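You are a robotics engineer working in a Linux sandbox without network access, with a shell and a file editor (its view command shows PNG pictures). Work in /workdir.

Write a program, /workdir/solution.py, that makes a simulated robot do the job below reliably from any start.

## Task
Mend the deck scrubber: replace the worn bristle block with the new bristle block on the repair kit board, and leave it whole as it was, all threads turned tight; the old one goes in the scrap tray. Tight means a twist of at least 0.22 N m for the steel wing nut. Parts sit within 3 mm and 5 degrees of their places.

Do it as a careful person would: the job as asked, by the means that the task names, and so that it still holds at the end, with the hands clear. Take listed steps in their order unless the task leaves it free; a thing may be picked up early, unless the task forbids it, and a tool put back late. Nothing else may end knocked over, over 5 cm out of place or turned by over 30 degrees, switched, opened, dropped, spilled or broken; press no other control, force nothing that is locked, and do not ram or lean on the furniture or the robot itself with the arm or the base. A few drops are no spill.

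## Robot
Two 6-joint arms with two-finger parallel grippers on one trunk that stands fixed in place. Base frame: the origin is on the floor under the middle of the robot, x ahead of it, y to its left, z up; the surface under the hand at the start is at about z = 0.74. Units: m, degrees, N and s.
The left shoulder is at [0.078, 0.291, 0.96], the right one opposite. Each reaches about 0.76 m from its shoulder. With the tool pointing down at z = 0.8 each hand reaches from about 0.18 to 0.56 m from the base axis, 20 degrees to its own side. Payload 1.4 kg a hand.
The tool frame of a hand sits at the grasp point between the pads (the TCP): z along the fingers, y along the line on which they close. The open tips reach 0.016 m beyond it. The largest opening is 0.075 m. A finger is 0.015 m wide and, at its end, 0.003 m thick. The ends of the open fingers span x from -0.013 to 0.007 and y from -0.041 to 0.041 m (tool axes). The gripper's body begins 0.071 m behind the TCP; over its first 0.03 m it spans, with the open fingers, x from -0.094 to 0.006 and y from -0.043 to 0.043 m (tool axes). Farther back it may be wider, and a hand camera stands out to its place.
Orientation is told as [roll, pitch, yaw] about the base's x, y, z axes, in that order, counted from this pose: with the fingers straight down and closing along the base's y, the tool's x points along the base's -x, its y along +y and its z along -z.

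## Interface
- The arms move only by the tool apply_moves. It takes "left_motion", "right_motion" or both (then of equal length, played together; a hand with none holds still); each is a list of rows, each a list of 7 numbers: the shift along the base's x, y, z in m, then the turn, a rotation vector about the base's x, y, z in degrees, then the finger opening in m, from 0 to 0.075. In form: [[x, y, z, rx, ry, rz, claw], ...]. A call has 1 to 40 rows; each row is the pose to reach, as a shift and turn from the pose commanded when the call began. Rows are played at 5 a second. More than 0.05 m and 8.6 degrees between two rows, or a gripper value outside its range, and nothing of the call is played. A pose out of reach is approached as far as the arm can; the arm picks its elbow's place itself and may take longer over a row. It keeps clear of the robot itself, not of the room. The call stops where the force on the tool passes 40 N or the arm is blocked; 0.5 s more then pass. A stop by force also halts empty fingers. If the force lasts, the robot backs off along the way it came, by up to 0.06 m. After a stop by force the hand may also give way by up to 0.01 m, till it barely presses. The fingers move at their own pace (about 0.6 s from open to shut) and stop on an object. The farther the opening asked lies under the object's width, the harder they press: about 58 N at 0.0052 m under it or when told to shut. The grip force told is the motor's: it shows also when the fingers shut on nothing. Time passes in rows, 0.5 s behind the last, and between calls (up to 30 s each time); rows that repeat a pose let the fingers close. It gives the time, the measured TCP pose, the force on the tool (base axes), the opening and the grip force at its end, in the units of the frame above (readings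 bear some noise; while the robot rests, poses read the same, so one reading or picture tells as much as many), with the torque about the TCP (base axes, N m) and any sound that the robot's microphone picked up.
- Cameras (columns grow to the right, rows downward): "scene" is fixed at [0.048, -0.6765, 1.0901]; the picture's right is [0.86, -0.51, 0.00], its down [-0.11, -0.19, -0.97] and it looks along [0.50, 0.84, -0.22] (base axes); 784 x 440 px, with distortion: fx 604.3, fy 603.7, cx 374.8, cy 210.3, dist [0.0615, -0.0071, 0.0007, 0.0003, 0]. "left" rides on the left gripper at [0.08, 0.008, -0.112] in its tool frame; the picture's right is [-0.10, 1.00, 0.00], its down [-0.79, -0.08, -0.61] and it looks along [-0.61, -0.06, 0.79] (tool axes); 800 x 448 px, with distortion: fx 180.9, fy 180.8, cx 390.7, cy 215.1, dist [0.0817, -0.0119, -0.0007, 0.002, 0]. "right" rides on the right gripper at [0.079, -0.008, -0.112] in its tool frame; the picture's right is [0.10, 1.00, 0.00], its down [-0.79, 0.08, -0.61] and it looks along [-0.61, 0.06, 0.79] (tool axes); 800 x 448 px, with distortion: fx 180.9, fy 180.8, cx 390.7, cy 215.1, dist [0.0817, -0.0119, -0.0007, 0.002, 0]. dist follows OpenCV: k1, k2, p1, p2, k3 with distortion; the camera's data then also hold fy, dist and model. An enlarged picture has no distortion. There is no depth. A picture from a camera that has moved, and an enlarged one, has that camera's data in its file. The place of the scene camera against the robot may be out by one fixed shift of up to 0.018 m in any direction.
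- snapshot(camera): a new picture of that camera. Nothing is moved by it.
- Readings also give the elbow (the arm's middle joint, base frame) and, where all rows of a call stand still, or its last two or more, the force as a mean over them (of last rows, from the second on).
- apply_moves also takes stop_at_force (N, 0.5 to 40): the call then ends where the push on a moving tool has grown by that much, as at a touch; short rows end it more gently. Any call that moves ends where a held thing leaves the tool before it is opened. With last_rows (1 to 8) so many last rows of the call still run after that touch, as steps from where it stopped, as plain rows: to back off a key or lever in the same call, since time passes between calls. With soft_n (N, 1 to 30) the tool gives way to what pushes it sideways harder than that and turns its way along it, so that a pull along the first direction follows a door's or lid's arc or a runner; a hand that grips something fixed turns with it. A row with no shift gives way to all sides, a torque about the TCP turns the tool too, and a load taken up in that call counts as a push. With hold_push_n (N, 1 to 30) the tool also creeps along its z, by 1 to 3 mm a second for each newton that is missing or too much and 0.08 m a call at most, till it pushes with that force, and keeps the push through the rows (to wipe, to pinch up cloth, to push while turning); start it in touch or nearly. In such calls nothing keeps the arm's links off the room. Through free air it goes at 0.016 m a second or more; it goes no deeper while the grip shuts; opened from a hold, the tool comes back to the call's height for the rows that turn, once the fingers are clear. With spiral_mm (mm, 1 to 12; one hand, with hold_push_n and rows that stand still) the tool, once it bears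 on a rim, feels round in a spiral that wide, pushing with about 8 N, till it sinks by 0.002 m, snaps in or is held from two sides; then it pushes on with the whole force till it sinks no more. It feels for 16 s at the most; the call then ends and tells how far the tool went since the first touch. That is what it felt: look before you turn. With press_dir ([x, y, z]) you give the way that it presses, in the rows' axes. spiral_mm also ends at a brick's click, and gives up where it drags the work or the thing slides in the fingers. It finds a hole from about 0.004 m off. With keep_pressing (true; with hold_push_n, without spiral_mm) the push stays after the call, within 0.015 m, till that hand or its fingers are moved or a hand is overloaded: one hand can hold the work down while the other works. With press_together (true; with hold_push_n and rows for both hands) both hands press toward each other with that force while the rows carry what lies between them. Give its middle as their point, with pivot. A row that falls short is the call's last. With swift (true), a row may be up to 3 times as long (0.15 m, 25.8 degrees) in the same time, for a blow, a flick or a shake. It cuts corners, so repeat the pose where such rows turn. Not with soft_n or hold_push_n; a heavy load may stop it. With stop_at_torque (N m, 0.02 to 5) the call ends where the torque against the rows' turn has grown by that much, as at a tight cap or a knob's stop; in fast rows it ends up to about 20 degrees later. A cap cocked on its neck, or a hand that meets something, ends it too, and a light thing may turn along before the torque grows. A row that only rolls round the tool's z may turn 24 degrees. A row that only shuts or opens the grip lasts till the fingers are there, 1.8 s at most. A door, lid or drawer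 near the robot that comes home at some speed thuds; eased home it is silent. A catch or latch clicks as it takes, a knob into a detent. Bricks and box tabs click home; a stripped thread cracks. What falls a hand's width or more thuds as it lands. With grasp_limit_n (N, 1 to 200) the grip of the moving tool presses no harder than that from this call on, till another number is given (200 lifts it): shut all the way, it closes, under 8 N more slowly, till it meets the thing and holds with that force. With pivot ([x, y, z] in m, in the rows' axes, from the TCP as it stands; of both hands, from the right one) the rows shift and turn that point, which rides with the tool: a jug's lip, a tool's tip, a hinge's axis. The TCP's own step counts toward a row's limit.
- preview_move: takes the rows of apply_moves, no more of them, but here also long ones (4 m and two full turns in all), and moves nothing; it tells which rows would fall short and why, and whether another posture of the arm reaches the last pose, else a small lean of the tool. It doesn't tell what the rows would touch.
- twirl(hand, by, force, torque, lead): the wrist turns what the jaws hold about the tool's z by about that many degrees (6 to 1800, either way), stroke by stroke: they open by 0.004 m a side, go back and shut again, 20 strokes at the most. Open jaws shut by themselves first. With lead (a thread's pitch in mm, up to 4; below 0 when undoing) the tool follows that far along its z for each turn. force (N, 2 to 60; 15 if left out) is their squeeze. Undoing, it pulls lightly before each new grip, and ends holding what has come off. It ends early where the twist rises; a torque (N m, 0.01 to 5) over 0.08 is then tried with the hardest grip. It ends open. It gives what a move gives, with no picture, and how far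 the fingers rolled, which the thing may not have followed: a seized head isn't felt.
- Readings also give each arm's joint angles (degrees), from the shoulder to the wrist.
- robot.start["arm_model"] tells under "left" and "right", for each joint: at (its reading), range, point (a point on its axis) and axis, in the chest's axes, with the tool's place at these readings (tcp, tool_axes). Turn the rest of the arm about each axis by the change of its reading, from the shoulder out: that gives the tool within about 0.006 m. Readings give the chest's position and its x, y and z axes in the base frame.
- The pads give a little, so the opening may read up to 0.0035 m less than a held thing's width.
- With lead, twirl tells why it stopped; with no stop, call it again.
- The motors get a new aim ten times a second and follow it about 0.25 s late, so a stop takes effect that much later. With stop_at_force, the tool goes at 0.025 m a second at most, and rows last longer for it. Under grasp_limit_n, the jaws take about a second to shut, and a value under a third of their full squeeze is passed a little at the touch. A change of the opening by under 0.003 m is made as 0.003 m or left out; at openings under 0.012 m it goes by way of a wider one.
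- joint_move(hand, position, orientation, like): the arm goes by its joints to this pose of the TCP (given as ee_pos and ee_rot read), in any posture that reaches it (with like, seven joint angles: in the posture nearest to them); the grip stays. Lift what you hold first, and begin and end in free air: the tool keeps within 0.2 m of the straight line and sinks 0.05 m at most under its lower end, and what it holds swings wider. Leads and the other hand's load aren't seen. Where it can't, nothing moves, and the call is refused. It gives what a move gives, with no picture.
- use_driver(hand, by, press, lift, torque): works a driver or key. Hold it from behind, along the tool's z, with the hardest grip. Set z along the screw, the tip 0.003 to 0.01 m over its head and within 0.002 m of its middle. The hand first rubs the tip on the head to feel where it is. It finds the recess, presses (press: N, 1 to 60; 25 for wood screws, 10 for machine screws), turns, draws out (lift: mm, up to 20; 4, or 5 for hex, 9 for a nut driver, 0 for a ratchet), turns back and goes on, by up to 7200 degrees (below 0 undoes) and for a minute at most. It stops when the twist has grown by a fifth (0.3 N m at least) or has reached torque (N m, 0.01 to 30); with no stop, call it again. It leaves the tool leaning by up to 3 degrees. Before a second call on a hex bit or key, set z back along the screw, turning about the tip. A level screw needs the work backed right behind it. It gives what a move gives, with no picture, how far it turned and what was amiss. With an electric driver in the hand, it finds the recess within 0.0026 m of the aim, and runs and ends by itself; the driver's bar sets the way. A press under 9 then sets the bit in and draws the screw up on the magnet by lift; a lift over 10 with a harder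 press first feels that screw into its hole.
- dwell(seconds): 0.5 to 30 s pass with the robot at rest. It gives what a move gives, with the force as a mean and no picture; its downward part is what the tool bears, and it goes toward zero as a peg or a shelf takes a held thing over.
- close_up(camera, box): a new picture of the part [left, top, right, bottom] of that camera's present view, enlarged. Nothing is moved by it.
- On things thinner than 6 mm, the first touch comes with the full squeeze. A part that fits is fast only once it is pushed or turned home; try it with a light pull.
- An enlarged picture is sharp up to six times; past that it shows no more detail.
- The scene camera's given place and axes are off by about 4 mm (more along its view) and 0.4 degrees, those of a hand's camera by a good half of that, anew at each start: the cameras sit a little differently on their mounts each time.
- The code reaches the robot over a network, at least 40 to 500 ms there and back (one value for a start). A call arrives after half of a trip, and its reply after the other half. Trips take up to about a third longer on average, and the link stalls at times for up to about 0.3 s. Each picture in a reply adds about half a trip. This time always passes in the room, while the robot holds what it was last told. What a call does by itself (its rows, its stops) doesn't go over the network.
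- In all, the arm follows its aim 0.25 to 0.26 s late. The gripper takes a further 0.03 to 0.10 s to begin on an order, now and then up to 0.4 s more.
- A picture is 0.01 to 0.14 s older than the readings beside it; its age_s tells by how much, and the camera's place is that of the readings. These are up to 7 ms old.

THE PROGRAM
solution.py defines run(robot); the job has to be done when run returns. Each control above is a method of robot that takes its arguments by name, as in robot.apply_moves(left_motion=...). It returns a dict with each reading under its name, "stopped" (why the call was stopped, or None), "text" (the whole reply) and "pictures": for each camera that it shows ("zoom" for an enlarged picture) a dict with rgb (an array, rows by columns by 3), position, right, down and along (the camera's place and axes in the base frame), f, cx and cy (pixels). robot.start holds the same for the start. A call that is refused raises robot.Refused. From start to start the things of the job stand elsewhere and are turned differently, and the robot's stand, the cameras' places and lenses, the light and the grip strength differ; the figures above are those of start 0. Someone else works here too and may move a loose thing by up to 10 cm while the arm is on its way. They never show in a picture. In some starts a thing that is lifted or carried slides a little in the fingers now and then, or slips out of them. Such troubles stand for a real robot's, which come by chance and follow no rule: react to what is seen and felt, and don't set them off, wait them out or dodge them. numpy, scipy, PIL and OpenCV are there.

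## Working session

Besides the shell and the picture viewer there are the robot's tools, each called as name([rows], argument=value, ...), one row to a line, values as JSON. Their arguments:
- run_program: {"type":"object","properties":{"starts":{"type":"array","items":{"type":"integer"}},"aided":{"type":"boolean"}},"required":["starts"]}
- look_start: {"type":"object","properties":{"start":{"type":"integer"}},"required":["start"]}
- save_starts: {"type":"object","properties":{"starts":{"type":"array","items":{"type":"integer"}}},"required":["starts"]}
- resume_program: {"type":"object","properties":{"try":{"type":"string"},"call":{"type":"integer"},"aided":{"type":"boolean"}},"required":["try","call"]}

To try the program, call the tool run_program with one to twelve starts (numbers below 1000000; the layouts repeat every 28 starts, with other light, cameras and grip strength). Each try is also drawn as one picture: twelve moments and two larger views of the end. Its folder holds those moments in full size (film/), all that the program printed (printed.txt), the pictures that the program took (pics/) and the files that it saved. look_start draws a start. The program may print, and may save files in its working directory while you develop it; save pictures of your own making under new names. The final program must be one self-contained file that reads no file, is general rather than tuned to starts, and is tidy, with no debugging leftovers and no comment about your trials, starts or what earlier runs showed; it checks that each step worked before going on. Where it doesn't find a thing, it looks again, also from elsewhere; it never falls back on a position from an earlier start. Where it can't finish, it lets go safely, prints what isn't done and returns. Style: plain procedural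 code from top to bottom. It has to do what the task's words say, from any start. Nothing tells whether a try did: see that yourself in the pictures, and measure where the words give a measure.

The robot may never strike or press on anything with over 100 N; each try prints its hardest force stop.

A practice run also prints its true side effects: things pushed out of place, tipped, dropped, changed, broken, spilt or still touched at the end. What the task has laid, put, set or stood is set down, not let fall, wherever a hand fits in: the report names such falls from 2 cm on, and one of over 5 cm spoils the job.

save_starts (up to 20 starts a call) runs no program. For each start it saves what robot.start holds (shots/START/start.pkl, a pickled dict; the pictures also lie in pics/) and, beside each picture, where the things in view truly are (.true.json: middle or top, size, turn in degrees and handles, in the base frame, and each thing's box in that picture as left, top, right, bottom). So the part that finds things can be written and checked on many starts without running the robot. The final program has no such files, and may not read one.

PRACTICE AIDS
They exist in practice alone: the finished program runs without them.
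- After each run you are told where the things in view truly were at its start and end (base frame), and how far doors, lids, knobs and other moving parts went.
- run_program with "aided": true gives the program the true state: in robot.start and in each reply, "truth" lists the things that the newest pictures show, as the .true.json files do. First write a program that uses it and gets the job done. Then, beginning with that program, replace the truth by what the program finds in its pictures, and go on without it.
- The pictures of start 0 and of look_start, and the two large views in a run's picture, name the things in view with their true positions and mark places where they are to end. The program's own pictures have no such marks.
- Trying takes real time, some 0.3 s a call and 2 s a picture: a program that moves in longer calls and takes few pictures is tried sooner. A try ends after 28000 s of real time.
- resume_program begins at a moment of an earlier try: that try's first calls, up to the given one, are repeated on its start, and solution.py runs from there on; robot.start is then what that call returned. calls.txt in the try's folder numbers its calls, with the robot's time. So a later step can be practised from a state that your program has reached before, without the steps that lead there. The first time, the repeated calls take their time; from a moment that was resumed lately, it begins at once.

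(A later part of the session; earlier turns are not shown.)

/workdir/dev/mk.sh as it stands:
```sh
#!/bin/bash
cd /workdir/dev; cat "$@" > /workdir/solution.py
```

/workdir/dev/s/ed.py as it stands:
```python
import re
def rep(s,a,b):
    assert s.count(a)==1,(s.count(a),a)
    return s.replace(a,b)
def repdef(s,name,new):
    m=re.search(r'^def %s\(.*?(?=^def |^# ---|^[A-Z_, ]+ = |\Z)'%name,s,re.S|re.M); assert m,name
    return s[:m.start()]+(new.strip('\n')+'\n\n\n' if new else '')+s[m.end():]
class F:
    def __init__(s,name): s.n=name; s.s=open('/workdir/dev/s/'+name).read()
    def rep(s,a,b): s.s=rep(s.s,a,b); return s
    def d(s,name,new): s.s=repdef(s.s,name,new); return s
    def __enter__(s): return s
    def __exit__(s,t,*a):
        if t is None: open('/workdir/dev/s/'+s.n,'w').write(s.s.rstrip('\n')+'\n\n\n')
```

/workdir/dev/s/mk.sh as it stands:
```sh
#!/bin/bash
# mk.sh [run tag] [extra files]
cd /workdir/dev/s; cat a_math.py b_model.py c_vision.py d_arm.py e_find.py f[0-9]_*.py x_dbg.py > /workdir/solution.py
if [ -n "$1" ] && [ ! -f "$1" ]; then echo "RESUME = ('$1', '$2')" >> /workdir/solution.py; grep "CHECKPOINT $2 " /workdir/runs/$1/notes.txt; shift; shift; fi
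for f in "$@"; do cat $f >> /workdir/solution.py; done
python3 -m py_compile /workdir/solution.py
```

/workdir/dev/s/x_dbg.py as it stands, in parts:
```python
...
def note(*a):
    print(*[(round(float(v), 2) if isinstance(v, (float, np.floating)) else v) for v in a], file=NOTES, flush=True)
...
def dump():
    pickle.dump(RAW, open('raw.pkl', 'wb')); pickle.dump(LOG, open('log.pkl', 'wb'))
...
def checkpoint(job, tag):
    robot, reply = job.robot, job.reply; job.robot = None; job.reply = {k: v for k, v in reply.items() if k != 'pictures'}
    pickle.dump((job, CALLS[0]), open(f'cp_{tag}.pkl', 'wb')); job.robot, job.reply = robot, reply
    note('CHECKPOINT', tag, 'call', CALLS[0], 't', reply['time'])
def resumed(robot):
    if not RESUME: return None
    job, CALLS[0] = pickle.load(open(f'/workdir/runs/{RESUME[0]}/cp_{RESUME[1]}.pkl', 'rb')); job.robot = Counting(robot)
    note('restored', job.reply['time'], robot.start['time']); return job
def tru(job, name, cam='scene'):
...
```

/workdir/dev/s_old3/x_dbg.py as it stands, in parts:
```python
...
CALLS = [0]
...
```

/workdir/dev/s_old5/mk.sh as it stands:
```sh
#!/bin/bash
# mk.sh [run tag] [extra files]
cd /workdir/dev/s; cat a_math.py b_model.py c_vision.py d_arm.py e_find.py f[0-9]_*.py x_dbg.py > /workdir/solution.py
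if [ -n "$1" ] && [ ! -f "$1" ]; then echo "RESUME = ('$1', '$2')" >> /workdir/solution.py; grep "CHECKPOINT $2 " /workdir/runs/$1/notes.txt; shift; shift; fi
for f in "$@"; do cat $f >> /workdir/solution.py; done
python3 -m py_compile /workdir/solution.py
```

```bash
cd /workdir/dev/s && python3 - <<'EOF'
exec(open('/workdir/dev/s/ed.py').read())
with F('x_dbg.py') as f:
    f.rep("    pickle.dump((job, CALLS[0]), open(f'cp_{tag}.pkl', 'wb')); job.robot, job.reply = robot, reply",
"""    funs = [getattr(h, 'put_away', None) for h in job.hands]
    for h, fn in zip(job.hands, funs): h.put_away = fn and fn.__name__
    pickle.dump((job, CALLS[0]), open(f'cp_{tag}.pkl', 'wb')); job.robot, job.reply = robot, reply
    for h, fn in zip(job.hands, funs): h.put_away = fn""")
    f.rep("    note('restored',","    for h in job.hands: h.put_away = getattr(h, 'put_away', None) and globals()[h.put_away]\n    note('restored',")
EOF
./mk.sh; cat > /workdir/dev/s/undef.py <<'EOF'
import ast,builtins,sys
t=ast.parse(open(sys.argv[1]).read())
defined=set(dir(builtins)); used={}
for n in ast.walk(t):
    if isinstance(n,(ast.FunctionDef,ast.ClassDef)): defined.add(n.name)
    if isinstance(n,ast.arg): defined.add(n.arg)
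    if isinstance(n,ast.alias): defined.add((n.asname or n.name).split('.')[0])
    if isinstance(n,ast.ExceptHandler) and n.name: defined.add(n.name)
    if isinstance(n,ast.Name):
        if isinstance(n.ctx,ast.Store): defined.add(n.id)
        else: used[n.id]=n.lineno
print('undefined',{k:v for k,v in used.items() if k not in defined})
top=[n.name for n in t.body if isinstance(n,ast.FunctionDef)]+[x.id for n in t.body if isinstance(n,ast.Assign) for tg in n.targets for x in ast.walk(tg) if isinstance(x,ast.Name)]
print('unused',[k for k in top if k not in used]); print('twice',[k for k in set(top) if top.count(k)>1])
EOF
python3 undef.py /workdir/solution.py; grep -n 'travel(.*step\|way_to\|nut_level\|job.caught' /workdir/solution.py
```

```text
undefined {}
unused ['scene_shot', 'tru', 'TABLE_TOP']
twice []
```

run_program(starts=[1,20,3,6])

```text
start 1: the program ran to its end; ended at 1168 s after 767 calls; force stops 0; side effects: none; picture: runs/036_start1/film.png
truly, at the start (base frame, m): bristle block middle [0.51, 0.134, 0.787], turned -90.0 degrees; bristle block middle [0.51, 0.078, 0.787], turned -90.0 degrees; bristle block middle [0.437, -0.168, 0.775], turned 174.0 degrees; bristle block middle [0.51, -0.034, 0.787], turned -90.0 degrees; clamp bar middle [0.476, 0.05, 0.772], turned -90.0 degrees; steel wing nut middle [0.476, 0.05, 0.788], turned -90.0 degrees; worn bristle block middle [0.51, 0.022, 0.778], turned -90.0 degrees; scrap top [0.505, 0.285, 0.753], turned -90.0 degrees; scrap tray middle [0.505, 0.285, 0.763], turned -90.0 degrees; blue work t-shirt middle [0.457, -0.553, 0.784], its own corners (two of the hem, then the upper outer ends) [[0.466, -0.647, 0.743], [0.439, -0.543, 0.742], [0.586, -0.634, 0.752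], [0.398, -0.622, 0.741]], the middle of its top edge [0.49, -0.443, 0.745], 12% lying open; scrubber holder middle [0.497, 0.05, 0.769], turned -90.0 degrees; repair kit board middle [0.49, 0.05, 0.747], turned -90.0 degrees
truly, at the end (base frame, m): bristle block middle [0.511, 0.134, 0.787], turned -90.0 degrees; bristle block middle [0.51, 0.078, 0.787], turned -91.0 degrees; bristle block middle [0.51, 0.021, 0.787], turned -91.0 degrees; bristle block middle [0.509, -0.034, 0.787], turned -90.0 degrees; clamp bar middle [0.477, 0.049, 0.772], turned -91.0 degrees; steel wing nut middle [0.476, 0.05, 0.788], turned 7.0 degrees; worn bristle block middle [0.506, 0.281, 0.77], turned -87.0 degrees; scrap top [0.506, 0.285, 0.753], turned -90.0 degrees; scrap tray middle [0.506, 0.285, 0.763], turned -90.0 degrees; blue work t-shirt middle [0.457, -0.553, 0.784], its own corners (two of the hem, then the upper outer ends) [[0.466, -0.647, 0.743], [0.439, -0.543, 0.742], [0.586, -0.634, 0.752], [0.398, -0.622, 0.741]], the middle of its top edge [0.49, -0.443, 0.745], 12% lying open; scrubber holder middle [0.498, 0.05, 0.769], turned -91.0 degrees; repair kit board middle [0.49, 0.05, 0.747], turned -90.0 degrees

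start 20: the program ran to its end; ended at 812 s after 461 calls; force stops 1, the hardest at 40 N; side effects: none; picture: runs/036_start20/film.png
truly, at the start (base frame, m): bristle block middle [0.407, 0.101, 0.787], turned -45.0 degrees; bristle block middle [0.447, 0.062, 0.787], turned -45.0 degrees; bristle block middle [0.551, -0.124, 0.775], turned -136.0 degrees; bristle block middle [0.526, -0.017, 0.787], turned -45.0 degrees; clamp bar middle [0.443, 0.018, 0.772], turned -45.0 degrees; steel wing nut middle [0.443, 0.018, 0.788], turned -45.0 degrees; worn bristle block middle [0.486, 0.022, 0.778], turned -45.0 degrees; scrap top [0.297, 0.205, 0.753], turned -45.0 degrees; scrap tray middle [0.297, 0.205, 0.763], turned -45.0 degrees; scrubber holder middle [0.458, 0.033, 0.769], turned -45.0 degrees; repair kit board middle [0.453, 0.028, 0.747], turned -45.0 degrees
truly, at the end (base frame, m): bristle block middle [0.407, 0.1, 0.787], turned -45.0 degrees; bristle block middle [0.447, 0.061, 0.787], turned -45.0 degrees; bristle block middle [0.486, 0.021, 0.787], turned -45.0 degrees; bristle block middle [0.527, -0.018, 0.787], turned -45.0 degrees; clamp bar middle [0.4, 0.045, 0.781], turned -50.0 degrees; steel wing nut middle [0.382, 0.038, 0.771], turned 129.0 degrees; worn bristle block middle [0.296, 0.209, 0.77], turned -44.0 degrees; scrap top [0.297, 0.205, 0.753], turned -45.0 degrees; scrubber holder middle [0.458, 0.032, 0.769], turned -45.0 degrees; repair kit board middle [0.453, 0.028, 0.747], turned -45.0 degrees; scrap tray middle [0.297, 0.205, 0.763], turned -45.0 degrees; shaving brush kit board middle [0.562, 0.166, 0.475], turned -45.0 degrees; red handle middle [0.361, 0.247, 0.501], turned -45.0 degrees
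Not done: the clamp bar is not where it was

start 3: the program ran to its end; ended at 718 s after 493 calls; force stops 1, the hardest at 45 N; side effects: none; picture: runs/036_start3/film.png
truly, at the start (base frame, m): bristle block middle [0.407, 0.102, 0.787], turned -45.0 degrees; bristle block middle [0.447, 0.062, 0.787], turned -45.0 degrees; bristle block middle [0.623, -0.164, 0.775], turned 2.0 degrees; bristle block middle [0.526, -0.017, 0.787], turned -45.0 degrees; clamp bar middle [0.443, 0.018, 0.772], turned -45.0 degrees; steel wing nut middle [0.443, 0.018, 0.788], turned -45.0 degrees; worn bristle block middle [0.486, 0.022, 0.778], turned -45.0 degrees; scrap top [0.297, 0.205, 0.753], turned -45.0 degrees; scrap tray middle [0.297, 0.205, 0.763], turned -45.0 degrees; scrubber holder middle [0.458, 0.034, 0.769], turned -45.0 degrees; repair kit board middle [0.453, 0.028, 0.747], turned -45.0 degrees
truly, at the end (base frame, m): bristle block middle [0.407, 0.1, 0.787], turned -45.0 degrees; bristle block middle [0.446, 0.061, 0.787], turned -46.0 degrees; bristle block middle [0.487, 0.021, 0.787], turned -45.0 degrees; bristle block middle [0.525, -0.018, 0.787], turned -45.0 degrees; clamp bar middle [0.418, -0.018, 0.765], turned -23.0 degrees; steel wing nut middle [0.383, 0.044, 0.771], turned 135.0 degrees; worn bristle block middle [0.297, 0.208, 0.77], turned -46.0 degrees; scrap top [0.297, 0.205, 0.753], turned -45.0 degrees; scrubber holder middle [0.458, 0.032, 0.769], turned -45.0 degrees; repair kit board middle [0.453, 0.028, 0.747], turned -45.0 degrees; scrap tray middle [0.297, 0.205, 0.763], turned -45.0 degrees
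Not done: the left hand does not get where it has to go

start 6: the program ran to its end; ended at 13 s after 9 calls; force stops 0; side effects: none; picture: runs/036_start6/film.png
truly, at the start (base frame, m): bristle block middle [0.51, 0.134, 0.787], turned -90.0 degrees; bristle block middle [0.51, 0.078, 0.787], turned -90.0 degrees; bristle block middle [0.569, -0.179, 0.775], turned 136.0 degrees; bristle block middle [0.51, -0.034, 0.787], turned -90.0 degrees; clamp bar middle [0.476, 0.05, 0.772], turned -90.0 degrees; steel wing nut middle [0.476, 0.05, 0.788], turned -90.0 degrees; worn bristle block middle [0.51, 0.022, 0.778], turned -90.0 degrees; scrap top [0.505, 0.285, 0.753], turned -90.0 degrees; scrubber holder middle [0.497, 0.05, 0.769], turned -90.0 degrees; repair kit board middle [0.49, 0.05, 0.747], turned -90.0 degrees; scrap tray middle [0.505, 0.285, 0.763], turned -90.0 degrees
truly, at the end (base frame, m): bristle block middle [0.51, 0.134, 0.787], turned -90.0 degrees; bristle block middle [0.51, 0.078, 0.787], turned -90.0 degrees; bristle block middle [0.569, -0.179, 0.775], turned 136.0 degrees; bristle block middle [0.51, -0.034, 0.787], turned -90.0 degrees; clamp bar middle [0.476, 0.05, 0.772], turned -90.0 degrees; steel wing nut middle [0.476, 0.05, 0.788], turned -90.0 degrees; worn bristle block middle [0.51, 0.022, 0.778], turned -90.0 degrees; scrap top [0.505, 0.285, 0.753], turned -90.0 degrees; scrap tray middle [0.505, 0.285, 0.763], turned -90.0 degrees; scrubber holder middle [0.497, 0.05, 0.769], turned -90.0 degrees; repair kit board middle [0.49, 0.05, 0.747], turned -90.0 degrees; blue work t-shirt middle [0.457, -0.553, 0.784], its own corners (two of the hem, then the upper outer ends) [[0.466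, -0.647, 0.743], [0.439, -0.543, 0.742], [0.586, -0.634, 0.752], [0.398, -0.622, 0.741]], the middle of its top edge [0.49, -0.443, 0.745], 12% lying open
Not done: the left camera does not show its fingers
```

```bash
cd /workdir/runs; cat > /workdir/dev/s/n.sh <<'EOF'
#!/bin/bash
# n.sh run [from-regex] [width]
sed -n "/${2:-.}/,\$p" /workdir/runs/$1/notes.txt | grep -v '^      #\|^look\|^see wing\|descend\|^stroke wing\|^see \|merit' | cut -c1-${3:-190}
EOF
chmod +x /workdir/dev/s/n.sh; cat 036_start6/notes.txt; /workdir/dev/s/n.sh 036_start20 '= take_bar_off' | head -150
```

```text
mount left [-1.32 -3.84 -0.94 -0.   -0.   -0.  ] 0.11
mount left [-0.78 -3.24 -0.55 -0.01 -0.   -0.  ] 0.1
mount left [-1.83 -4.3  -2.99  0.   -0.01 -0.01] 0.22
GIVEN UP the left camera does not show its fingers
===== take_bar_off 458.8
guide [-0. 13. 38.] -0.7 t 479.6 tip [ -0.01 107.63  74.2 ] yaw -90.43 lag [ 3.36 -0.52  1.17] F [ 0.92  3.75 -2.5 ] w 21.5 60.0  
guide [-0. 13. 38.] -0.4 t 481.8 tip [ -0.52 108.45  74.06] yaw -90.52 lag [ 3.96 -0.97  1.37] F [-0.33  3.89 -1.8 ] w 21.5 60.3  
guide [-0. 13. 38.] -0.5 t 483.0 tip [  1.16 108.95  73.28] yaw -90.03 lag [ 2.48 -1.48  2.17] F [-1.53  4.68 -0.9 ] w 21.5 60.0  
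guide [ 7.33 13.   38.  ] -0.2 t 484.7 tip [-28.11 107.25  72.91] yaw -82.82 lag [ 2.76 -1.48  3.  ] F [ 1.88 -5.88 -4.1 ] w 21.5 60.3  
guide [14.67 13.   38.  ] -0.2 t 486.4 tip [-56.74 101.3   74.82] yaw -75.11 lag [ 3.47 -0.96  1.08] F [ 1.15  3.39 -0.2 ] w 21.5 60.2  
guide [22. 13. 38.] -0.0 t 488.1 tip [-83.55  93.28  74.22] yaw -68.07 lag [ 3.29 -1.73  1.69] F [ 0.45  4.52 -1.4 ] w 21.5 59.9  
guide [22 -3 14] 0.6 t 492.3 tip [-85.99  98.    11.49] yaw -68.05 lag [2.62 1.25 0.27] F [0.52 5.16 4.5 ] w 21.5 60.4  
lowered t 495.8 tip [-86.12  98.4    5.73] yaw -68.14 lag [ 2.76  0.94 -7.65] F [-0.95  6.65 24.4 ] w 21.5 60.0  
   held clamp bar [ 0.71  5.08  3.41  1.38 -3.08 -0.67] all [ 0.71  5.08  3.41  1.38 -3.08 -0.67] w 22.6 at [-42.05  -6.26  13.66]
   held clamp bar [-0.58 -3.28 -3.72 -0.02  1.05  0.62] all [ 0.3   1.9  -0.42  1.35 -2.04 -0.04] w 21.5 at [-42.1   -8.8   32.66]
   held clamp bar [-0.01 -0.2  -0.16 -0.12 -0.24  0.03] all [ 0.29  1.7  -0.59  1.23 -2.27 -0.01] w 21.5 at [-39.65  -5.65  38.49]
   held clamp bar [-0.41  0.53 -1.37 -0.89  0.69  0.25] all [-0.06  2.26 -1.96  0.33 -1.59  0.23] w 21.5 at [-57.75  -1.07  38.85]
   held clamp bar [ 0.08 -1.83  0.18  0.56 -0.19 -0.12] all [ 0.03  0.43 -1.78  0.9  -1.78  0.12] w 21.5 at [-76.49  -3.66  43.16]
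lowered t 532.5 tip [-76.48  -0.91   2.59] yaw -89.59 lag [ 2.64  0.2  -5.33] F [ 0.56 -1.42 11.7 ] w 21.5 59.7  
   set down clamp bar [-76.6   -0.58  -2.7   -0.2   -0.13   0.08]
CHECKPOINT take_bar_off call 264 t 536.3
===== scrap_worn_block 536.3
tray [ 33. 239.   0.   0.   0.   0.] 0.82
slide 14 t 557.7 tip [ 28.46 -28.94  25.28] yaw 0.06 lag [-1.23  0.31 -0.83] F [ 2.12 -6.88  2.9 ] w 32.6 16.5  
slide -6 t 559.8 tip [  4.94 -28.89  26.02] yaw 0.08 lag [0.08 0.59 0.1 ] F [ 0.12 -9.55  2.5 ] w 32.6 16.7  
slide -31 t 562.2 tip [-22.85 -28.18  27.62] yaw -0.12 lag [2.12 0.18 0.99] F [-1.02 -2.68  0.  ] w 32.6 16.7  
   held worn block [ 0.05 -0.3  -1.08 -0.15  0.84  0.23] all [-0.03 -0.09  0.98 -0.24  0.75  0.1 ] w 31.8 at [-30.4  -28.57  10.77]
   held worn block [ 0.13 -0.01  0.05 -0.01 -0.17 -0.05] all [ 0.1  -0.1   1.03 -0.25  0.58  0.04] w 31.8 at [-60.72 -25.23  39.12]
   held worn block [ 0.07 -0.01  0.06 -0.   -0.22 -0.01] all [ 0.17 -0.11  1.08 -0.25  0.37  0.03] w 31.8 at [-60.92 -26.19  44.06]
   held worn block [-0.06 -0.01 -0.05 -0.02  0.2  -0.  ] all [ 0.12 -0.12  1.04 -0.28  0.57  0.03] w 31.8 at [-60.33   1.74  45.48]
   held worn block [-0.09 -0.02 -0.1  -0.04  0.34 -0.04] all [ 0.03 -0.14  0.93 -0.32  0.91 -0.01] w 31.8 at [-58.63  55.92  44.82]
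   held worn block [ 0.13  0.21 -0.65  0.37  0.6   0.28] all [0.15 0.07 0.28 0.06 1.5  0.27] w 31.8 at [-56.02 110.15  46.01]
   held worn block [-0.2  -0.23  0.56 -0.44 -0.38 -0.29] all [-0.03 -0.16  0.85 -0.38  1.12 -0.01] w 31.8 at [-54.17 164.73  46.47]
   held worn block [ 0.02  0.03  0.14  0.12 -0.22  0.05] all [-0.01 -0.13  0.99 -0.26  0.9   0.04] w 31.8 at [ -8.91 200.53  41.28]
   held worn block [ 0.1   0.02 -0.19  0.03  0.04 -0.03] all [ 0.09 -0.11  0.8  -0.23  0.94  0.01] w 31.8 at [ 32.91 239.53  41.01]
EVENT 313 603.4 None stopped in row 1 (left hand): the force on the tool passed its limit at 40 N (the readings are from after the stop); the commanded pose is now the measured one
lowered t 603.4 tip [ 42.71 238.78   8.35] yaw -0.52 lag [0. 0. 0.] F [-1.25  2.84 17.8 ] w 31.8 57.5 stopped in row 1 (left hand): the force on the tool passed its limit at 40 N (the readin
   set down worn block [ 34.16 238.83  -6.57   0.18  -0.46  -0.35]
CHECKPOINT scrap_worn_block call 315 t 607.3
===== fit_new_block 607.3
plan 0 20 None
   held new block [-1.14 -0.17 -1.57 -1.56 -1.88  0.18] all [-1.14 -0.17 -1.57 -1.56 -1.88  0.18] w 31.8 at [ -28.05 -177.11   -1.84]
   held new block [-0.62  0.44  2.25  2.68 -3.41  0.6 ] all [-1.84  0.33  0.64  1.11 -5.27  0.87] w 31.8 at [ -28.93 -177.45   27.08]
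   held new block [ 0.    0.11  0.36  0.26 -0.45  0.13] all [-1.87  0.43  1.01  1.37 -5.72  1.01] w 31.8 at [ -30.65 -178.8    28.19]
   held new block [-0.07  0.02  0.33 -0.05 -0.27 -0.03] all [-1.97  0.44  1.33  1.32 -5.99  0.97] w 31.8 at [ -37.48 -177.77   25.35]
   held new block [ 0.07 -0.11 -1.01  0.05  1.15 -0.1 ] all [-1.79  0.36  0.33  1.37 -4.84  0.89] w 31.8 at [ -41.84 -177.6    24.58]
   held new block [ 0.17 -0.15 -1.23 -0.02  1.24 -0.18] all [-1.51  0.23 -0.88  1.35 -3.6   0.73] w 31.8 at [ -45.64 -179.77   25.66]
   held new block [-0.17 -0.32 -0.89 -1.56  1.68 -0.64] all [-1.62 -0.07 -1.78 -0.2  -1.93  0.06] w 31.8 at [ -48.07 -182.13   27.62]
   held new block [-0.35 -0.15  0.15 -0.32  0.63 -0.13] all [-1.97 -0.21 -1.65 -0.52 -1.3  -0.07] w 31.8 at [ -51.55 -183.23   27.88]
   held new block [-0.02 -0.02  0.01  0.06  0.03  0.01] all [-1.99 -0.24 -1.63 -0.46 -1.27 -0.06] w 31.8 at [ -51.53 -186.06   29.41]
   held new block [-0.16 -0.    0.06 -0.06  0.2  -0.02] all [-2.15 -0.24 -1.58 -0.52 -1.07 -0.08] w 31.8 at [ -54.2  -149.33   25.19]
   held new block [ 0.16  0.   -0.15  0.13 -0.12  0.05] all [-1.99 -0.24 -1.72 -0.39 -1.19 -0.03] w 31.8 at [ -53.08 -125.66   27.49]
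   held new block [-0.05 -0.01 -0.02 -0.09  0.12 -0.05] all [-2.03 -0.25 -1.74 -0.48 -1.08 -0.08] w 31.8 at [-52.77 -77.32  27.41]
   held new block [-0.05 -0.02  0.03 -0.15  0.03 -0.04] all [-2.08 -0.27 -1.72 -0.63 -1.04 -0.12] w 31.8 at [-54.48 -27.48  26.59]
   held new block [-0.18  0.01 -0.12 -0.07  0.45  0.05] all [-2.26 -0.26 -1.84 -0.7  -0.59 -0.07] w 31.8 at [-43.9  -28.94  21.12]
   held new block [-0.02 -0.   -0.14  0.17  0.26 -0.01] all [-2.28 -0.26 -1.99 -0.53 -0.33 -0.08] w 31.8 at [-30.08 -29.41  18.26]
slide -20 t 687.3 tip [ -7.32 -27.47  29.66] yaw -0.27 lag [-3.42 -1.33 -1.84] F [-6.79 -0.05  0.3 ] w 32.6 18.8  
slide -10 t 688.9 tip [  0.33 -28.18  28.98] yaw -0.27 lag [-1.24 -0.64 -1.03] F [-7.28  0.17 -0.2 ] w 32.6 19.3  
slide 0 t 690.4 tip [  9.1  -29.07  28.66] yaw -0.27 lag [ 0.01  0.27 -0.72] F [-7.98  0.61 -1.9 ] w 32.6 19.2  
slide 15 t 692.2 tip [ 25.6  -28.96  28.77] yaw -0.25 lag [-1.49  0.2  -0.85] F [-7.21  0.38  0.  ] w 32.6 18.8  
slide 38 t 694.4 tip [ 46.23 -29.18  28.53] yaw -0.36 lag [ 0.73  0.39 -0.5 ] F [-12.29   0.88  -0.7 ] w 32.6 19.2  
   held new block [ 0.33  0.02 -0.41  0.08 -0.26  0.12] all [-1.95 -0.25 -2.39 -0.45 -0.59  0.03] w 32.6 at [ 33.26 -27.52  10.85]
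CHECKPOINT fit_new_block call 385 t 700.1
===== put_bar_back 700.1
   held clamp bar [-0.39 -1.02  0.38  0.31  0.72 -0.07] all [-0.39 -1.02  0.38  0.31  0.72 -0.07] w 21.8 at [-77.89  -2.08  -1.69]
   held clamp bar [ 0.11  0.18  0.17  0.04 -0.46 -0.01] all [-0.27 -0.84  0.55  0.34  0.26 -0.09] w 21.8 at [-77.49   0.56  34.47]
   held clamp bar [ 0.18  0.18  0.14 -0.08 -0.99  0.  ] all [-0.1  -0.66  0.69  0.27 -0.73 -0.09] w 21.8 at [-76.95  -1.27  39.41]
   held clamp bar [-0.26 -0.68 -0.37  0.08  1.19  0.  ] all [-0.35 -1.34  0.31  0.35  0.46 -0.08] w 21.8 at [-65.55  -3.15  40.48]
   held clamp bar [ 0.23  1.82  1.39  0.35  0.07 -0.11] all [-0.11  0.47  1.71  0.7   0.53 -0.19] w 21.8 at [-43.06  -6.99  42.73]
   held clamp bar [ 0.04  0.19  0.15 -0.02  0.    0.03] all [-0.07  0.66  1.86  0.68  0.53 -0.16] w 21.8 at [-42.69  -7.5   37.35]
   hole [ 0.08  0.91 -0.56]
   held clamp bar [ 0.03 -0.05 -0.02 -0.02 -0.13 -0.01] all [-0.05  0.61  1.84  0.66  0.4  -0.17] w 21.8 at [-41.51  -7.51  23.2 ]
guide [21.8 13.  38. ] -3.2 t 771.1 tip [-83.16  94.07  70.28] yaw -68.42 lag [ 2.55 -6.88  6.7 ] F [ 0.19 -2.19 -3.5 ] w 21.5 59.6  
guide [21.8 13.  38. ] 0.9 t 773.3 tip [-84.53  97.15  71.32] yaw -68.56 lag [ 2.44 -6.27  6.58] F [ 0.33 -1.77 -1.1 ] w 21.5 60.1  
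guide [21.8 13.  38. ] 3.7 t 774.5 tip [-84.36  98.95  72.64] yaw -68.56 lag [ 1.99 -6.84  7.31] F [ 0.7  -6.44 -2.8 ] w 21.5 60.8  
guide [14.53 13.   38.  ] 5.6 t 776.3 tip [-57.21 109.55  74.9 ] yaw -75.1 lag [ 2.07 -7.79  6.63] F [-1.03 -3.52 -1.6 ] w 21.5 59.7  
guide [ 7.27 13.   38.  ] 7.8 t 778.1 tip [-28.85 117.65  75.6 ] yaw -82.37 lag [ 1.78 -8.38  6.4 ] F [-0.91 -5.22 -3.2 ] w 21.5 60.2  
guide [ 0. 13. 38.] 10.6 t 779.8 tip [  0.34 120.14  75.88] yaw -89.34 lag [ 1.75 -6.47  6.68] F [-1.34  5.96 -1.9 ] w 21.5 60.6  
guide [ 0 13 38] 10.9 t 782.5 tip [  0.7  121.89  77.22] yaw -89.67 lag [ 1.21 -7.86  5.44] F [-1.48  0.66 -0.2 ] w 21.5 60.0  
guide [ 0 13 38] 13.3 t 783.6 tip [  0.01 123.21  76.12] yaw -89.86 lag [ 1.65 -7.72  6.85] F [ 0.14 -5.31 -3.7 ] w 21.5 60.1  
guide [ 0  6 38] 14.3 t 786.9 tip [  0.59 129.63  48.29] yaw -89.9 lag [ 1.09 -8.14  6.19] F [-0.31 -1.98 -0.6 ] w 21.5 59.9  
guide [ 0  6 38] 16.4 t 789.1 tip [ -0.2  133.01  46.15] yaw -90.13 lag [ 1.76 -9.28  8.61] F [ 0.71 -3.34 -3.7 ] w 21.5 60.1  
guide [ 0  6 38] 18.6 t 790.3 tip [  0.72 133.27  47.53] yaw -89.9 lag [ 0.89 -8.47  8.51] F [ 0.97 -4.48 -3.4 ] w 21.5 59.9  
guide [ 0.  -0.5 38. ] 19.0 t 793.6 tip [ -0.71 133.54  22.93] yaw -89.82 lag [ 2.06 -6.9   5.57] F [-0.48  7.72 12.4 ] w 21.8 60.6  
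TROUBLE the clamp bar is not where it was 801.3
CHECKPOINT trouble452 call 452 t 801.3
TROUBLE the clamp bar is not where it was 804.8
CHECKPOINT trouble455 call 455 t 804.8
TROUBLE the clamp bar is not where it was 807.0
CHECKPOINT trouble457 call 457 t 807.0
TROUBLE the clamp bar is not where it was 809.4
CHECKPOINT trouble459 call 459 t 809.4
TROUBLE the clamp bar is not where it was 811.6
CHECKPOINT trouble461 call 461 t 811.6
GIVEN UP the clamp bar is not where it was
```

```bash
cd /workdir/runs; grep -h '^mount' 034_*/notes.txt 036_*/notes.txt | awk '{print $2,$NF}' | tr '\n' ';'; echo; grep mount 034_start6/notes.txt; ls 036_start6/pics; /workdir/dev/s/n.sh 036_start3 '= take_bar_off' | grep -v '   held' | cut -c1-260 | head -70
```

```text
left 0.33;right 0.32;left 0.35;right 0.31;left 0.33;right 0.32;left 0.32;right 0.32;left 0.29;right 0.32;left 0.33;right 0.36;left 0.33;right 0.36;left 0.32;right 0.33;left 0.1;left 0.11;left 0.23;right 0.28;left 0.32;right 0.33;left 0.34;right 0.32;left 0.34;right 0.34;left 0.34;right 0.32;left 0.31;right 0.31;left 0.33;right 0.36;left 0.11;left 0.1;left 0.22;
mount left [ 1.45 -1.05 -1.52 -0.01 -0.01  0.01] 0.1
mount left [-1.53 -3.51 -1.35  0.   -0.   -0.  ] 0.11
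mount left [-1.93 -4.39 -3.06 -0.01 -0.   -0.  ] 0.23
mount right [-0.15  1.21  4.24 -0.15  0.02  0.14] 0.28
000_left.json
000_left.png
000_right.json
000_right.png
000_scene.json
000_scene.png
006_zoom.json
006_zoom.png
008_zoom.json
008_zoom.png
011_zoom.json
011_zoom.png
===== take_bar_off 417.5
guide [-0. 13. 38.] 0.0 t 435.5 tip [  0.36 109.81  73.27] yaw -89.66 lag [-1.22 -0.34  1.71] F [-1.34  6.75 -1.1 ] w 21.5 59.1  
guide [-0. 13. 38.] 1.6 t 437.1 tip [  0.23 111.34  72.48] yaw -89.56 lag [-1.   -0.32  2.85] F [-0.89  3.28 -2.5 ] w 21.5 58.6  
guide [-0. 13. 38.] 1.9 t 438.0 tip [  0.58 111.41  73.29] yaw -89.56 lag [-1.43 -0.4   3.05] F [-0.99  2.36 -3.7 ] w 21.5 58.7  
guide [ 7.33 13.   38.  ] 2.2 t 439.5 tip [-27.83 109.37  73.98] yaw -82.68 lag [-2.06 -0.22  3.01] F [ 0.99 -2.51 -4.6 ] w 21.5 59.5  
guide [14.67 13.   38.  ] 2.1 t 440.9 tip [-55.46 104.23  76.09] yaw -75.53 lag [-2.48 -0.53  0.84] F [-0.88  6.04 -1.2 ] w 21.5 58.9  
guide [22. 13. 38.] 2.7 t 442.4 tip [-84.1   96.03  75.58] yaw -68.48 lag [-1.3  -0.85  1.5 ] F [ 0.43  4.8  -2.  ] w 21.5 58.2  
guide [22 -3 14] 3.7 t 446.3 tip [-86.2  101.48  12.32] yaw -68.03 lag [-2.36  1.78  0.05] F [-0.62  0.66  2.6 ] w 21.5 58.8  
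lowered t 448.9 tip [-86.7  101.84   4.85] yaw -68.04 lag [-1.87  1.47 -6.78] F [-0.48  5.18 22.3 ] w 21.5 59.5  
lowered t 477.0 tip [-77.57   1.61   3.82] yaw -90.54 lag [-1.6   0.51 -5.34] F [ 1.01  0.97 10.4 ] w 21.7 59.6  
   set down clamp bar [-77.99  -0.23  -2.63  -0.23   0.02  -0.24]
CHECKPOINT take_bar_off call 278 t 480.2
===== scrap_worn_block 480.2
tray [ 31. 239.   0.   0.   0.   0.] 0.78
slide 14 t 497.5 tip [ 26.97 -28.12  25.8 ] yaw 0.25 lag [-7.47  1.03 -0.34] F [ 2.45 -1.12  3.9 ] w 32.5 16.4  
slide -6 t 499.4 tip [  2.09 -28.15  26.87] yaw 0.29 lag [-4.76  1.16  0.26] F [-0.57  0.01  1.5 ] w 32.5 16.7  
slide -31 t 501.4 tip [-23.01 -28.87  27.47] yaw 0.4 lag [-4.69  1.88  2.2 ] F [ 0.37 -2.27 -1.6 ] w 32.5 17.1  
EVENT 327 532.7 None stopped in row 1 (left hand): the force on the tool passed its limit at 45 N (the readings are from after the stop); the commanded pose is now the measured one
lowered t 532.7 tip [ 41.53 238.75  11.5 ] yaw -0.75 lag [0. 0. 0.] F [-2.96  0.48 20.  ] w 31.9 57.6 stopped in row 1 (left hand): the force on the tool passed its limit at 45 N (the readin
   set down worn block [ 33.82 238.91  -5.28   0.43  -0.62  -0.6 ]
CHECKPOINT scrap_worn_block call 329 t 536.1
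===== fit_new_block 536.1
plan -90 25 0.0
plan -90 35 0.0
lowered t 579.4 tip [ -30.54 -206.13   13.03] yaw -90.39 lag [ 3.26 -2.16 -5.69] F [-5.32  3.01 10.4 ] w 58.7 57.4  
   set down new block [ -40.18 -204.98   -2.2    -0.14    0.42   -0.12]
plan 0 20 None
slide -20 t 621.5 tip [ -5.46 -28.77  30.35] yaw 0.11 lag [ 1.87 -0.66  0.05] F [-4.88  0.39  0.7 ] w 32.5 18.3  
slide -10 t 622.8 tip [ -2.04 -29.07  29.09] yaw 0.04 lag [ 8.06 -0.37  1.19] F [-8.91  0.49 -0.2 ] w 32.5 18.5  
slide 0 t 624.1 tip [  5.24 -28.44  27.21] yaw 0.06 lag [10.56 -1.05  3.02] F [-6.22  0.61 -0.2 ] w 32.5 19.0  
slide 15 t 625.6 tip [ 24.27 -29.59  27.12] yaw -0.06 lag [6.75 0.09 3.22] F [-7.7   1.55 -1.6 ] w 32.5 18.5  
slide 38 t 627.4 tip [ 45.89 -29.63  27.4 ] yaw -0.06 lag [8.1  0.16 2.92] F [-9.04  0.92 -2.  ] w 32.5 18.2  
TROUBLE the new block is not home 632.0
CHECKPOINT trouble417 call 417 t 632.0
slide 38 t 642.5 tip [ 44.55 -27.08  27.93] yaw -0.35 lag [ 5.07 -2.25 -3.37] F [-11.3    2.61   4.7 ] w 32.7 16.9  
CHECKPOINT fit_new_block call 430 t 647.2
===== put_bar_back 647.2
   hole [ 1.68  1.24 -0.67]
   hole [ 0.64 -0.18 -0.95]
EVENT 479 703.9 None stopped in row 7 (left hand): the held thing left the tool; the commanded pose is now the measured one
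TROUBLE the clamp bar slipped out of the fingers 703.9
CHECKPOINT trouble479 call 479 t 703.9
BLOCKED [  0.82 -14.68 -13.91   0.03   0.2   -0.2 ] time: 708.9 left_ee_pos: [0.4087, -0.0103, 0.8446] left_ee_rot: [-3.0, 3.3, -25.9] left_ft_force: [1.1, -0.2, 0.1] left_moment: [0.02, -0.
TROUBLE the left hand does not get where it has to go 709.8
CHECKPOINT trouble484 call 484 t 709.8
BLOCKED [  0.57 -14.02 -20.61   0.53   0.25  -0.21] time: 711.6 left_ee_pos: [0.4094, -0.0106, 0.8513] left_ee_rot: [-3.1, 2.8, -25.9] left_ft_force: [-3.9, 2.1, 0.2] left_moment: [-0.01, -0
TROUBLE the left hand does not get where it has to go 712.5
CHECKPOINT trouble487 call 487 t 712.5
BLOCKED [  0.25 -13.57 -17.49   0.48   0.03   0.08] time: 713.4 left_ee_pos: [0.41, -0.0107, 0.8482] left_ee_rot: [-3.3, 2.9, -26.2] left_ft_force: [-4.0, 3.0, 0.1] left_moment: [0.05, -0.06
TROUBLE the left hand does not get where it has to go 714.3
CHECKPOINT trouble489 call 489 t 714.3
BLOCKED [  0.73 -14.01 -15.06   0.07   0.01   0.09] time: 716.4 left_ee_pos: [0.4094, -0.0108, 0.8458] left_ee_rot: [-3.2, 3.3, -26.2] left_ft_force: [-4.2, 3.7, 0.7] left_moment: [-0.03, -0
TROUBLE the left hand does not get where it has to go 717.3
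CHECKPOINT trouble492 call 492 t 717.3
GIVEN UP the left hand does not get where it has to go
```

```bash
cd /workdir/runs; /workdir/dev/s/n.sh 036_start1 | grep -v '   held' | cut -c1-330 | head -90; grep 'stroke' 036_start1/notes.txt | tail -5 | cut -c1-500
```

```text
mount left [-1.64 -1.63 -1.78 -0.03  0.02  0.03] 0.34
holder left [480.  30. 749.] 8.0 0.34
mount right [-0.19  0.97  0.31 -0.09 -0.    0.06] 0.32
holder right [467.  56. 749.] 2.0 0.47
brass [2. 0. 2. 2.]
nut hand left 7
===== take_nut_off 20.6
stroke STALL wing_grip from -89.52 turned 0.48 level [ 0.13  0.66 28.71] t 40.2 -45:-45/0.17/3.2 -42:-43/0.38/3.2 -40:-42/0.54/3.2 -37:-40/0.58/3.4 -35:-38/0.67/3.6 -32:-35/0.68/4.0 -30:-33/
stroke hub_grip from -47.15 turned 42.85 level [-0.22 -0.2  28.52] t 62.9 -24:-24/0.25/15.8 -22:-23/0.51/15.8 -19:-22/0.75/15.8 -17:-20/1.05/15.8 -14:-15/0.40/15.8 18:19/0.11/15.8
CHECKPOINT unscrew call 167 t 341.2
lowered t 370.8 tip [-24.21  44.09  20.45] yaw -90.09 lag [ 0.22 -1.03 -6.41] F [ 2.64 -2.17 13.2 ] w 2.9 57.8  
   set down wing nut [-24.1   59.66  10.06  -0.26  -0.36   0.05]
CHECKPOINT take_nut_off call 195 t 374.2
===== take_bar_off 374.2
guide [-0. 13. 38.] 0.1 t 388.3 tip [  0.22 107.86  71.15] yaw -90.24 lag [-0.32 -0.29  2.78] F [ 5.3  -0.24 -3.2 ] w 21.4 56.9  
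guide [-0. 13. 38.] -0.6 t 389.9 tip [ -0.62 108.76  70.93] yaw -90.14 lag [ 0.48 -1.77  2.87] F [-3.69  0.73 -4.3 ] w 21.4 56.1  
guide [-0. 13. 38.] -0.9 t 390.8 tip [ -0.52 108.29  71.73] yaw -90.05 lag [ 0.57 -1.82  3.43] F [-1.28  2.31 -4.4 ] w 21.4 56.6  
guide [ 7.33 13.   38.  ] -1.2 t 392.3 tip [-30.12 106.22  74.16] yaw -82.33 lag [ 2.16 -1.78  1.98] F [ 5.71  1.35 -3.3 ] w 21.4 57.0  
guide [14.67 13.   38.  ] -0.6 t 393.9 tip [-58.03 101.18  73.5 ] yaw -75.0 lag [ 2.26 -1.6   2.75] F [ 5.79 -1.45 -3.5 ] w 21.4 57.3  
guide [22. 13. 38.] -0.2 t 395.4 tip [-83.48  92.95  74.43] yaw -68.08 lag [ 0.71 -1.85  1.94] F [ 7.78 -1.97 -5.6 ] w 21.4 56.3  
guide [22 -3 14] 0.4 t 399.3 tip [-87.54  98.85  13.24] yaw -68.34 lag [ 1.69 -0.26 -1.05] F [-2.58  2.02  2.4 ] w 21.6 56.7  
lowered t 401.9 tip [-87.62  99.56   3.08] yaw -68.15 lag [ 1.71 -0.91 -5.08] F [-5.28  2.65 17.6 ] w 21.6 57.0  
lowered t 432.3 tip [-76.58  -1.62   1.95] yaw -90.22 lag [ 0.46 -2.55 -5.95] F [-0.1  0.2 12.3] w 21.6 56.7  
   set down clamp bar [-76.35   0.67  -2.05   0.04  -0.32  -0.2 ]
CHECKPOINT take_bar_off call 247 t 435.6
===== scrap_worn_block 435.6
tray [ 27. 237.   0.   0.   0.   3.] 0.61
slide 14 t 454.2 tip [ 30.18 -29.31  28.16] yaw 0.9 lag [-5.9  -0.45 -0.94] F [ 6.54 -3.03  2.7 ] w 32.5 15.8  
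slide -6 t 456.0 tip [  6.37 -28.74  28.98] yaw 0.52 lag [-4.18 -0.55 -0.22] F [ 7.2  -4.94 -0.4 ] w 32.5 15.9  
slide -31 t 458.1 tip [-23.5  -27.59  29.24] yaw 0.25 lag [-0.4  -1.41  1.83] F [ 5.53 -3.41 -1.9 ] w 32.5 16.1  
lowered t 485.2 tip [ 39.03 236.78  15.63] yaw 3.08 lag [-2.12 -0.57 -6.12] F [-6.    0.23 11.5 ] w 31.9 56.1  
   set down worn block [ 30.1  236.22  -1.97  -0.09  -0.33   2.89]
CHECKPOINT scrap_worn_block call 293 t 488.6
===== fit_new_block 488.6
plan 0 20 None
plan 0 20 None
slide -20 t 566.4 tip [-10.05 -28.53  26.63] yaw -0.21 lag [ 0.88  0.52 -0.39] F [-7.57 -5.24  0.3 ] w 32.5 17.8  
slide -10 t 567.7 tip [ -5.1  -28.33  25.71] yaw -0.08 lag [5.7  0.3  0.38] F [-6.28 -4.24  0.8 ] w 32.5 17.8  
slide 0 t 568.9 tip [  7.16 -28.02  25.5 ] yaw -0.19 lag [3.49 0.03 0.64] F [-5.68 -3.73  0.4 ] w 32.5 17.8  
slide 15 t 570.4 tip [ 21.39 -28.65  25.62] yaw -0.09 lag [4.29 0.59 0.53] F [-7.17 -5.24 -1.5 ] w 32.5 17.5  
slide 38 t 572.3 tip [ 44.88 -28.48  25.11] yaw -0.09 lag [3.83 0.41 1.05] F [-7.77 -5.44 -0.8 ] w 32.5 18.0  
CHECKPOINT fit_new_block call 376 t 576.8
===== put_bar_back 576.8
   hole [-1.62  0.24  0.43]
   hole [ 0.76  1.41 -1.72]
   hole [ 0.29 -2.53  0.05]
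   hole [-0.56  0.46 -1.2 ]
guide [21.53 13.   38.  ] -2.4 t 646.4 tip [-83.72  94.55  69.78] yaw -68.51 lag [ 2.37 -3.51  2.93] F [-2.57  1.35 -2.9 ] w 21.6 56.7  
guide [21.53 13.   38.  ] 1.4 t 648.0 tip [-85.86  98.22  70.51] yaw -68.23 lag [ 3.11 -3.67  3.05] F [ 1.38 -1.23 -2.4 ] w 21.6 56.8  
guide [21.53 13.   38.  ] 5.0 t 649.0 tip [-85.6   99.83  73.53] yaw -68.15 lag [ 3.27 -3.59  2.63] F [ 3.57 -1.67 -3.3 ] w 21.6 56.7  
guide [14.35 13.   38.  ] 7.1 t 650.7 tip [-56.24 109.99  75.95] yaw -75.55 lag [ 1.6  -3.86  1.52] F [-3.62 -0.83 -0.9 ] w 21.6 56.5  
guide [ 7.18 13.   38.  ] 8.3 t 652.1 tip [-28.21 116.95  76.13] yaw -82.79 lag [ 1.62 -4.4   1.58] F [-5.51 -0.29 -1.3 ] w 21.6 56.7  
guide [ 0. 13. 38.] 9.9 t 653.6 tip [  0.5  120.26  76.89] yaw -90.14 lag [ 1.58 -4.28  1.19] F [-6.68  1.23 -1.9 ] w 21.6 57.6  
guide [ 0 13 38] 10.3 t 655.1 tip [  0.62 119.61  76.03] yaw -90.12 lag [ 1.43 -3.21  2.17] F [ 2.88 -0.67 -1.6 ] w 21.6 56.7  
guide [ 0 13 38] 10.8 t 656.0 tip [ -0.04 121.41  75.8 ] yaw -89.74 lag [ 1.73 -4.8   2.74] F [ 3.2  -0.18 -1.7 ] w 21.6 57.4  
guide [ 0  6 38] 12.5 t 659.2 tip [ -0.26 127.15  48.52] yaw -90.35 lag [ 2.09 -4.13  1.81] F [-1.42 -0.66  0.1 ] w 21.6 57.1  
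guide [ 0  6 38] 13.5 t 660.7 tip [ -0.21 128.53  47.72] yaw -90.11 lag [ 2.   -4.46  2.73] F [ 4.01  0.18 -1.4 ] w 21.6 57.1  
guide [ 0  6 38] 14.4 t 661.8 tip [  0.54 128.79  48.31] yaw -90.41 lag [ 1.34 -4.29  2.43] F [-3.5  -0.09 -1.1 ] w 21.6 56.8  
guide [ 0.  -0.5 38. ] 14.7 t 664.8 tip [ -1.75 127.04  30.37] yaw -89.28 lag [ 3.29 -1.19 -7.32] F [-1.92  5.96 14.1 ] w 21.6 57.3  
guide [ 0 13 38] 11.5 t 668.7 tip [ -0.6  118.75  75.81] yaw -90.49 lag [ 2.19 -3.03  3.36] F [ 0.65  1.48 -3.2 ] w 21.6 57.5  
guide [ 0 13 38] 11.0 t 670.2 tip [  0.43 118.25  76.27] yaw -90.27 lag [ 1.18 -3.06  2.77] F [-1.5   0.05 -2.3 ] w 21.6 56.7  
guide [ 0 13 38] 9.6 t 671.1 tip [  0.61 117.6   77.44] yaw -90.36 lag [ 0.86 -3.08  1.49] F [-2.59  0.38 -2.4 ] w 21.6 56.6  
guide [ 0  6 38] 9.3 t 674.2 tip [ -0.95 125.31  47.79] yaw -89.54 lag [ 2.03 -5.05  2.07] F [-5.22 -0.54 -1.6 ] w 21.6 57.0  
guide [ 0  6 38] 10.0 t 675.9 tip [ -0.77 125.85  46.4 ] yaw -89.47 lag [ 1.88 -4.87  3.54] F [ 4.9  -0.16 -2.7 ] w 21.6 57.4  
guide [ 0  6 38] 11.5 t 676.8 tip [ -0.29 126.22  46.81] yaw -89.67 lag [ 1.75 -4.38  3.94] F [-2.81 -0.41 -2.6 ] w 21.6 57.3  
guide [ 0.  -0.5 38. ] 12.0 t 679.9 tip [ -0.82 124.93  31.55] yaw -88.96 lag [ 2.32 -1.67 -7.65] F [ 0.27  5.19 13.6 ] w 21.6 57.0  
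guide [ 0 13 38] 9.4 t 684.0 tip [  2.19 116.66  77.41] yaw -90.53 lag [-0.62 -2.9   2.17] F [-3.9   0.13 -2.1 ] w 21.6 57.6  
guide [ 0 13 38] 9.1 t 685.5 tip [  1.   115.79  77.31] yaw -90.47 lag [ 0.53 -2.3   2.22] F [-1.97  0.86 -3.7 ] w 21.6 57.2  
guide [ 0 13 38] 7.5 t 686.4 tip [  0.05 115.4   76.1 ] yaw -89.99 lag [ 0.99 -2.59  2.58] F [ 4.8  -0.15 -1.8 ] w 21.6 57.5  
guide [ 0  6 38] 6.8 t 689.5 tip [ -0.47 122.78  49.04] yaw -89.45 lag [ 1.6  -4.45  1.18] F [-3.69  0.52  0.3 ] w 21.6 56.7  
guide [ 0  6 38] 7.9 t 691.0 tip [ -0.19 123.06  47.98] yaw -89.88 lag [ 1.36 -3.74  2.33] F [ 0.   0.  -0.3] w 21.6 57.3  
guide [ 0  6 38] 9.0 t 691.9 tip [ -0.23 124.31  47.96] yaw -90.07 lag [ 1.49 -4.4   2.27] F [-4.44 -1.25 -1.2 ] w 21.6 57.4  
guide [ 0.  -0.5 38. ] 10.2 t 695.0 tip [ -1.65 123.18  31.68] yaw -88.72 lag [ 2.92 -1.34 -8.67] F [ 1.3   6.06 14.2 ] w 21.6 56.9  
guide [ 0 13 38] 7.7 t 698.9 tip [ -0.98 115.41  74.15] yaw -90.23 lag [ 2.23 -2.95  4.16] F [-0.76  1.23 -4.6 ] w 21.6 56.7  
TROUBLE the clamp bar does not go down over the stud 698.9
CHECKPOINT trouble474 call 474 t 698.9
lowered t 713.0 tip [ -0.14 113.41  20.76] yaw -90.33 lag [ 1.44 -1.16 -6.61] F [-0.95  1.63 12.2 ] w 21.4 57.1  
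TROUBLE the clamp bar is not where it was 718.1
CHECKPOINT trouble495 call 495 t 718.1
BLOCKED [ -0.49  -7.38 -21.06  -2.51   1.93  -0.18] time: 724.5 left_ee_pos: [0.4654, 0.0534, 0.8115] left_ee_rot: [1.4, 2.0, -87.9] left_ft_force: [-1.0, -1.3, 24.7] left_moment: [-0.29, -0
TROUBLE the left hand does not get where it has to go 725.6
CHECKPOINT trouble500 call 500 t 725.6
CHECKPOINT put_bar_back call 503 t 727.4
===== put_nut_back 727.4
CHECKPOINT nut_on call 541 t 766.1
stroke STALL wing_grip from 83.61 turned -2165.61 level [-1.16 -1.19 28.45] t 1060.0 59:59/0.02/2.7 57:58/0.27/2.7 54:56/0.37/2.7 52:53/0.38/2.9 49:51/0.44/2.9 47:49/0.44/2.9 44:46/0.44/2.9 
stroke STALL hub_grip from 40.2 turned -2209.02 level [-1.28 -0.19 28.45] t 1089.7 16:16/-0.14/15.8 14:15/0.41/15.8 11:14/0.58/15.8 9:11/0.63/15.8 6:9/0.58/15.8 4:7/0.80/15.8 1:4/0.73/15.8 -
stroke STALL wing_grip from 11.56 turned -2237.65 level [-1.13  0.1  28.45] t 1105.3 10:10/0.13/2.7 8:9/0.37/2.7 5:7/0.56/2.9 3:5/0.57/3.2 0:3/0.59/3.6 -2:1/0.63/4.0
stroke STALL hub_grip from 12.07 turned -2237.15 level [-0.84 -0.59 28.45] t 1130.8 -13:-13/0.09/15.8 -15:-13/0.52/15.8 -18:-14/0.78/15.8 -20:-16/1.10/16.0 -23:-17/1.15/16.4 -25:-19/1.22/16.
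stroke STALL wing_grip from 8.5 turned -2240.72 level [-0.82 -0.01 28.45] t 1146.5 7:7/0.19/2.7 4:5/0.41/2.7 2:4/0.61/3.2 -1:2/0.58/3.4 -3:-0/0.62/3.8 -6:-3/0.62/4.0
stroke wing_grip from 11.56 turned -2237.65 level [-1.13  0.1  28.45] t 1112.5 0:1/-0.46/3.8 3:4/-0.44/3.4 5:6/-0.33/3.2 8:8/-0.21/2.9 10:10/-0.13/2.7 13:11/0.08/2.7 15:12/0.29/2.7 18:14/0.43/2.9
stroke STALL hub_grip from 12.07 turned -2237.15 level [-0.84 -0.59 28.45] t 1130.8 -13:-13/0.09/15.8 -15:-13/0.52/15.8 -18:-14/0.78/15.8 -20:-16/1.10/16.0 -23:-17/1.15/16.4 -25:-19/1.22/16.4
stroke STALL wing_grip from 8.5 turned -2240.72 level [-0.82 -0.01 28.45] t 1146.5 7:7/0.19/2.7 4:5/0.41/2.7 2:4/0.61/3.2 -1:2/0.58/3.4 -3:-0/0.62/3.8 -6:-3/0.62/4.0
stroke STALL wing_grip from 8.5 turned -2240.72 level [-0.82 -0.01 28.45] t 1153.7 -3:-2/-0.55/4.0 -1:0/-0.40/3.6 2:3/-0.42/3.2 4:5/-0.31/2.9 7:6/-0.08/2.7 9:7/0.06/2.7 12:9/0.32/2.7 14:10/0.53/2.9
stroke STALL wing_grip from 8.5 turned -2240.72 level [-0.82 -0.01 28.45] t 1160.9 12:9/-0.24/2.7 9:8/-0.03/2.7 6:6/0.18/2.7 4:5/0.38/2.9 1:4/0.54/3.2 -1:2/0.58/3.4 -4:-1/0.60/3.6 -6:-3/0.58/4.0
```

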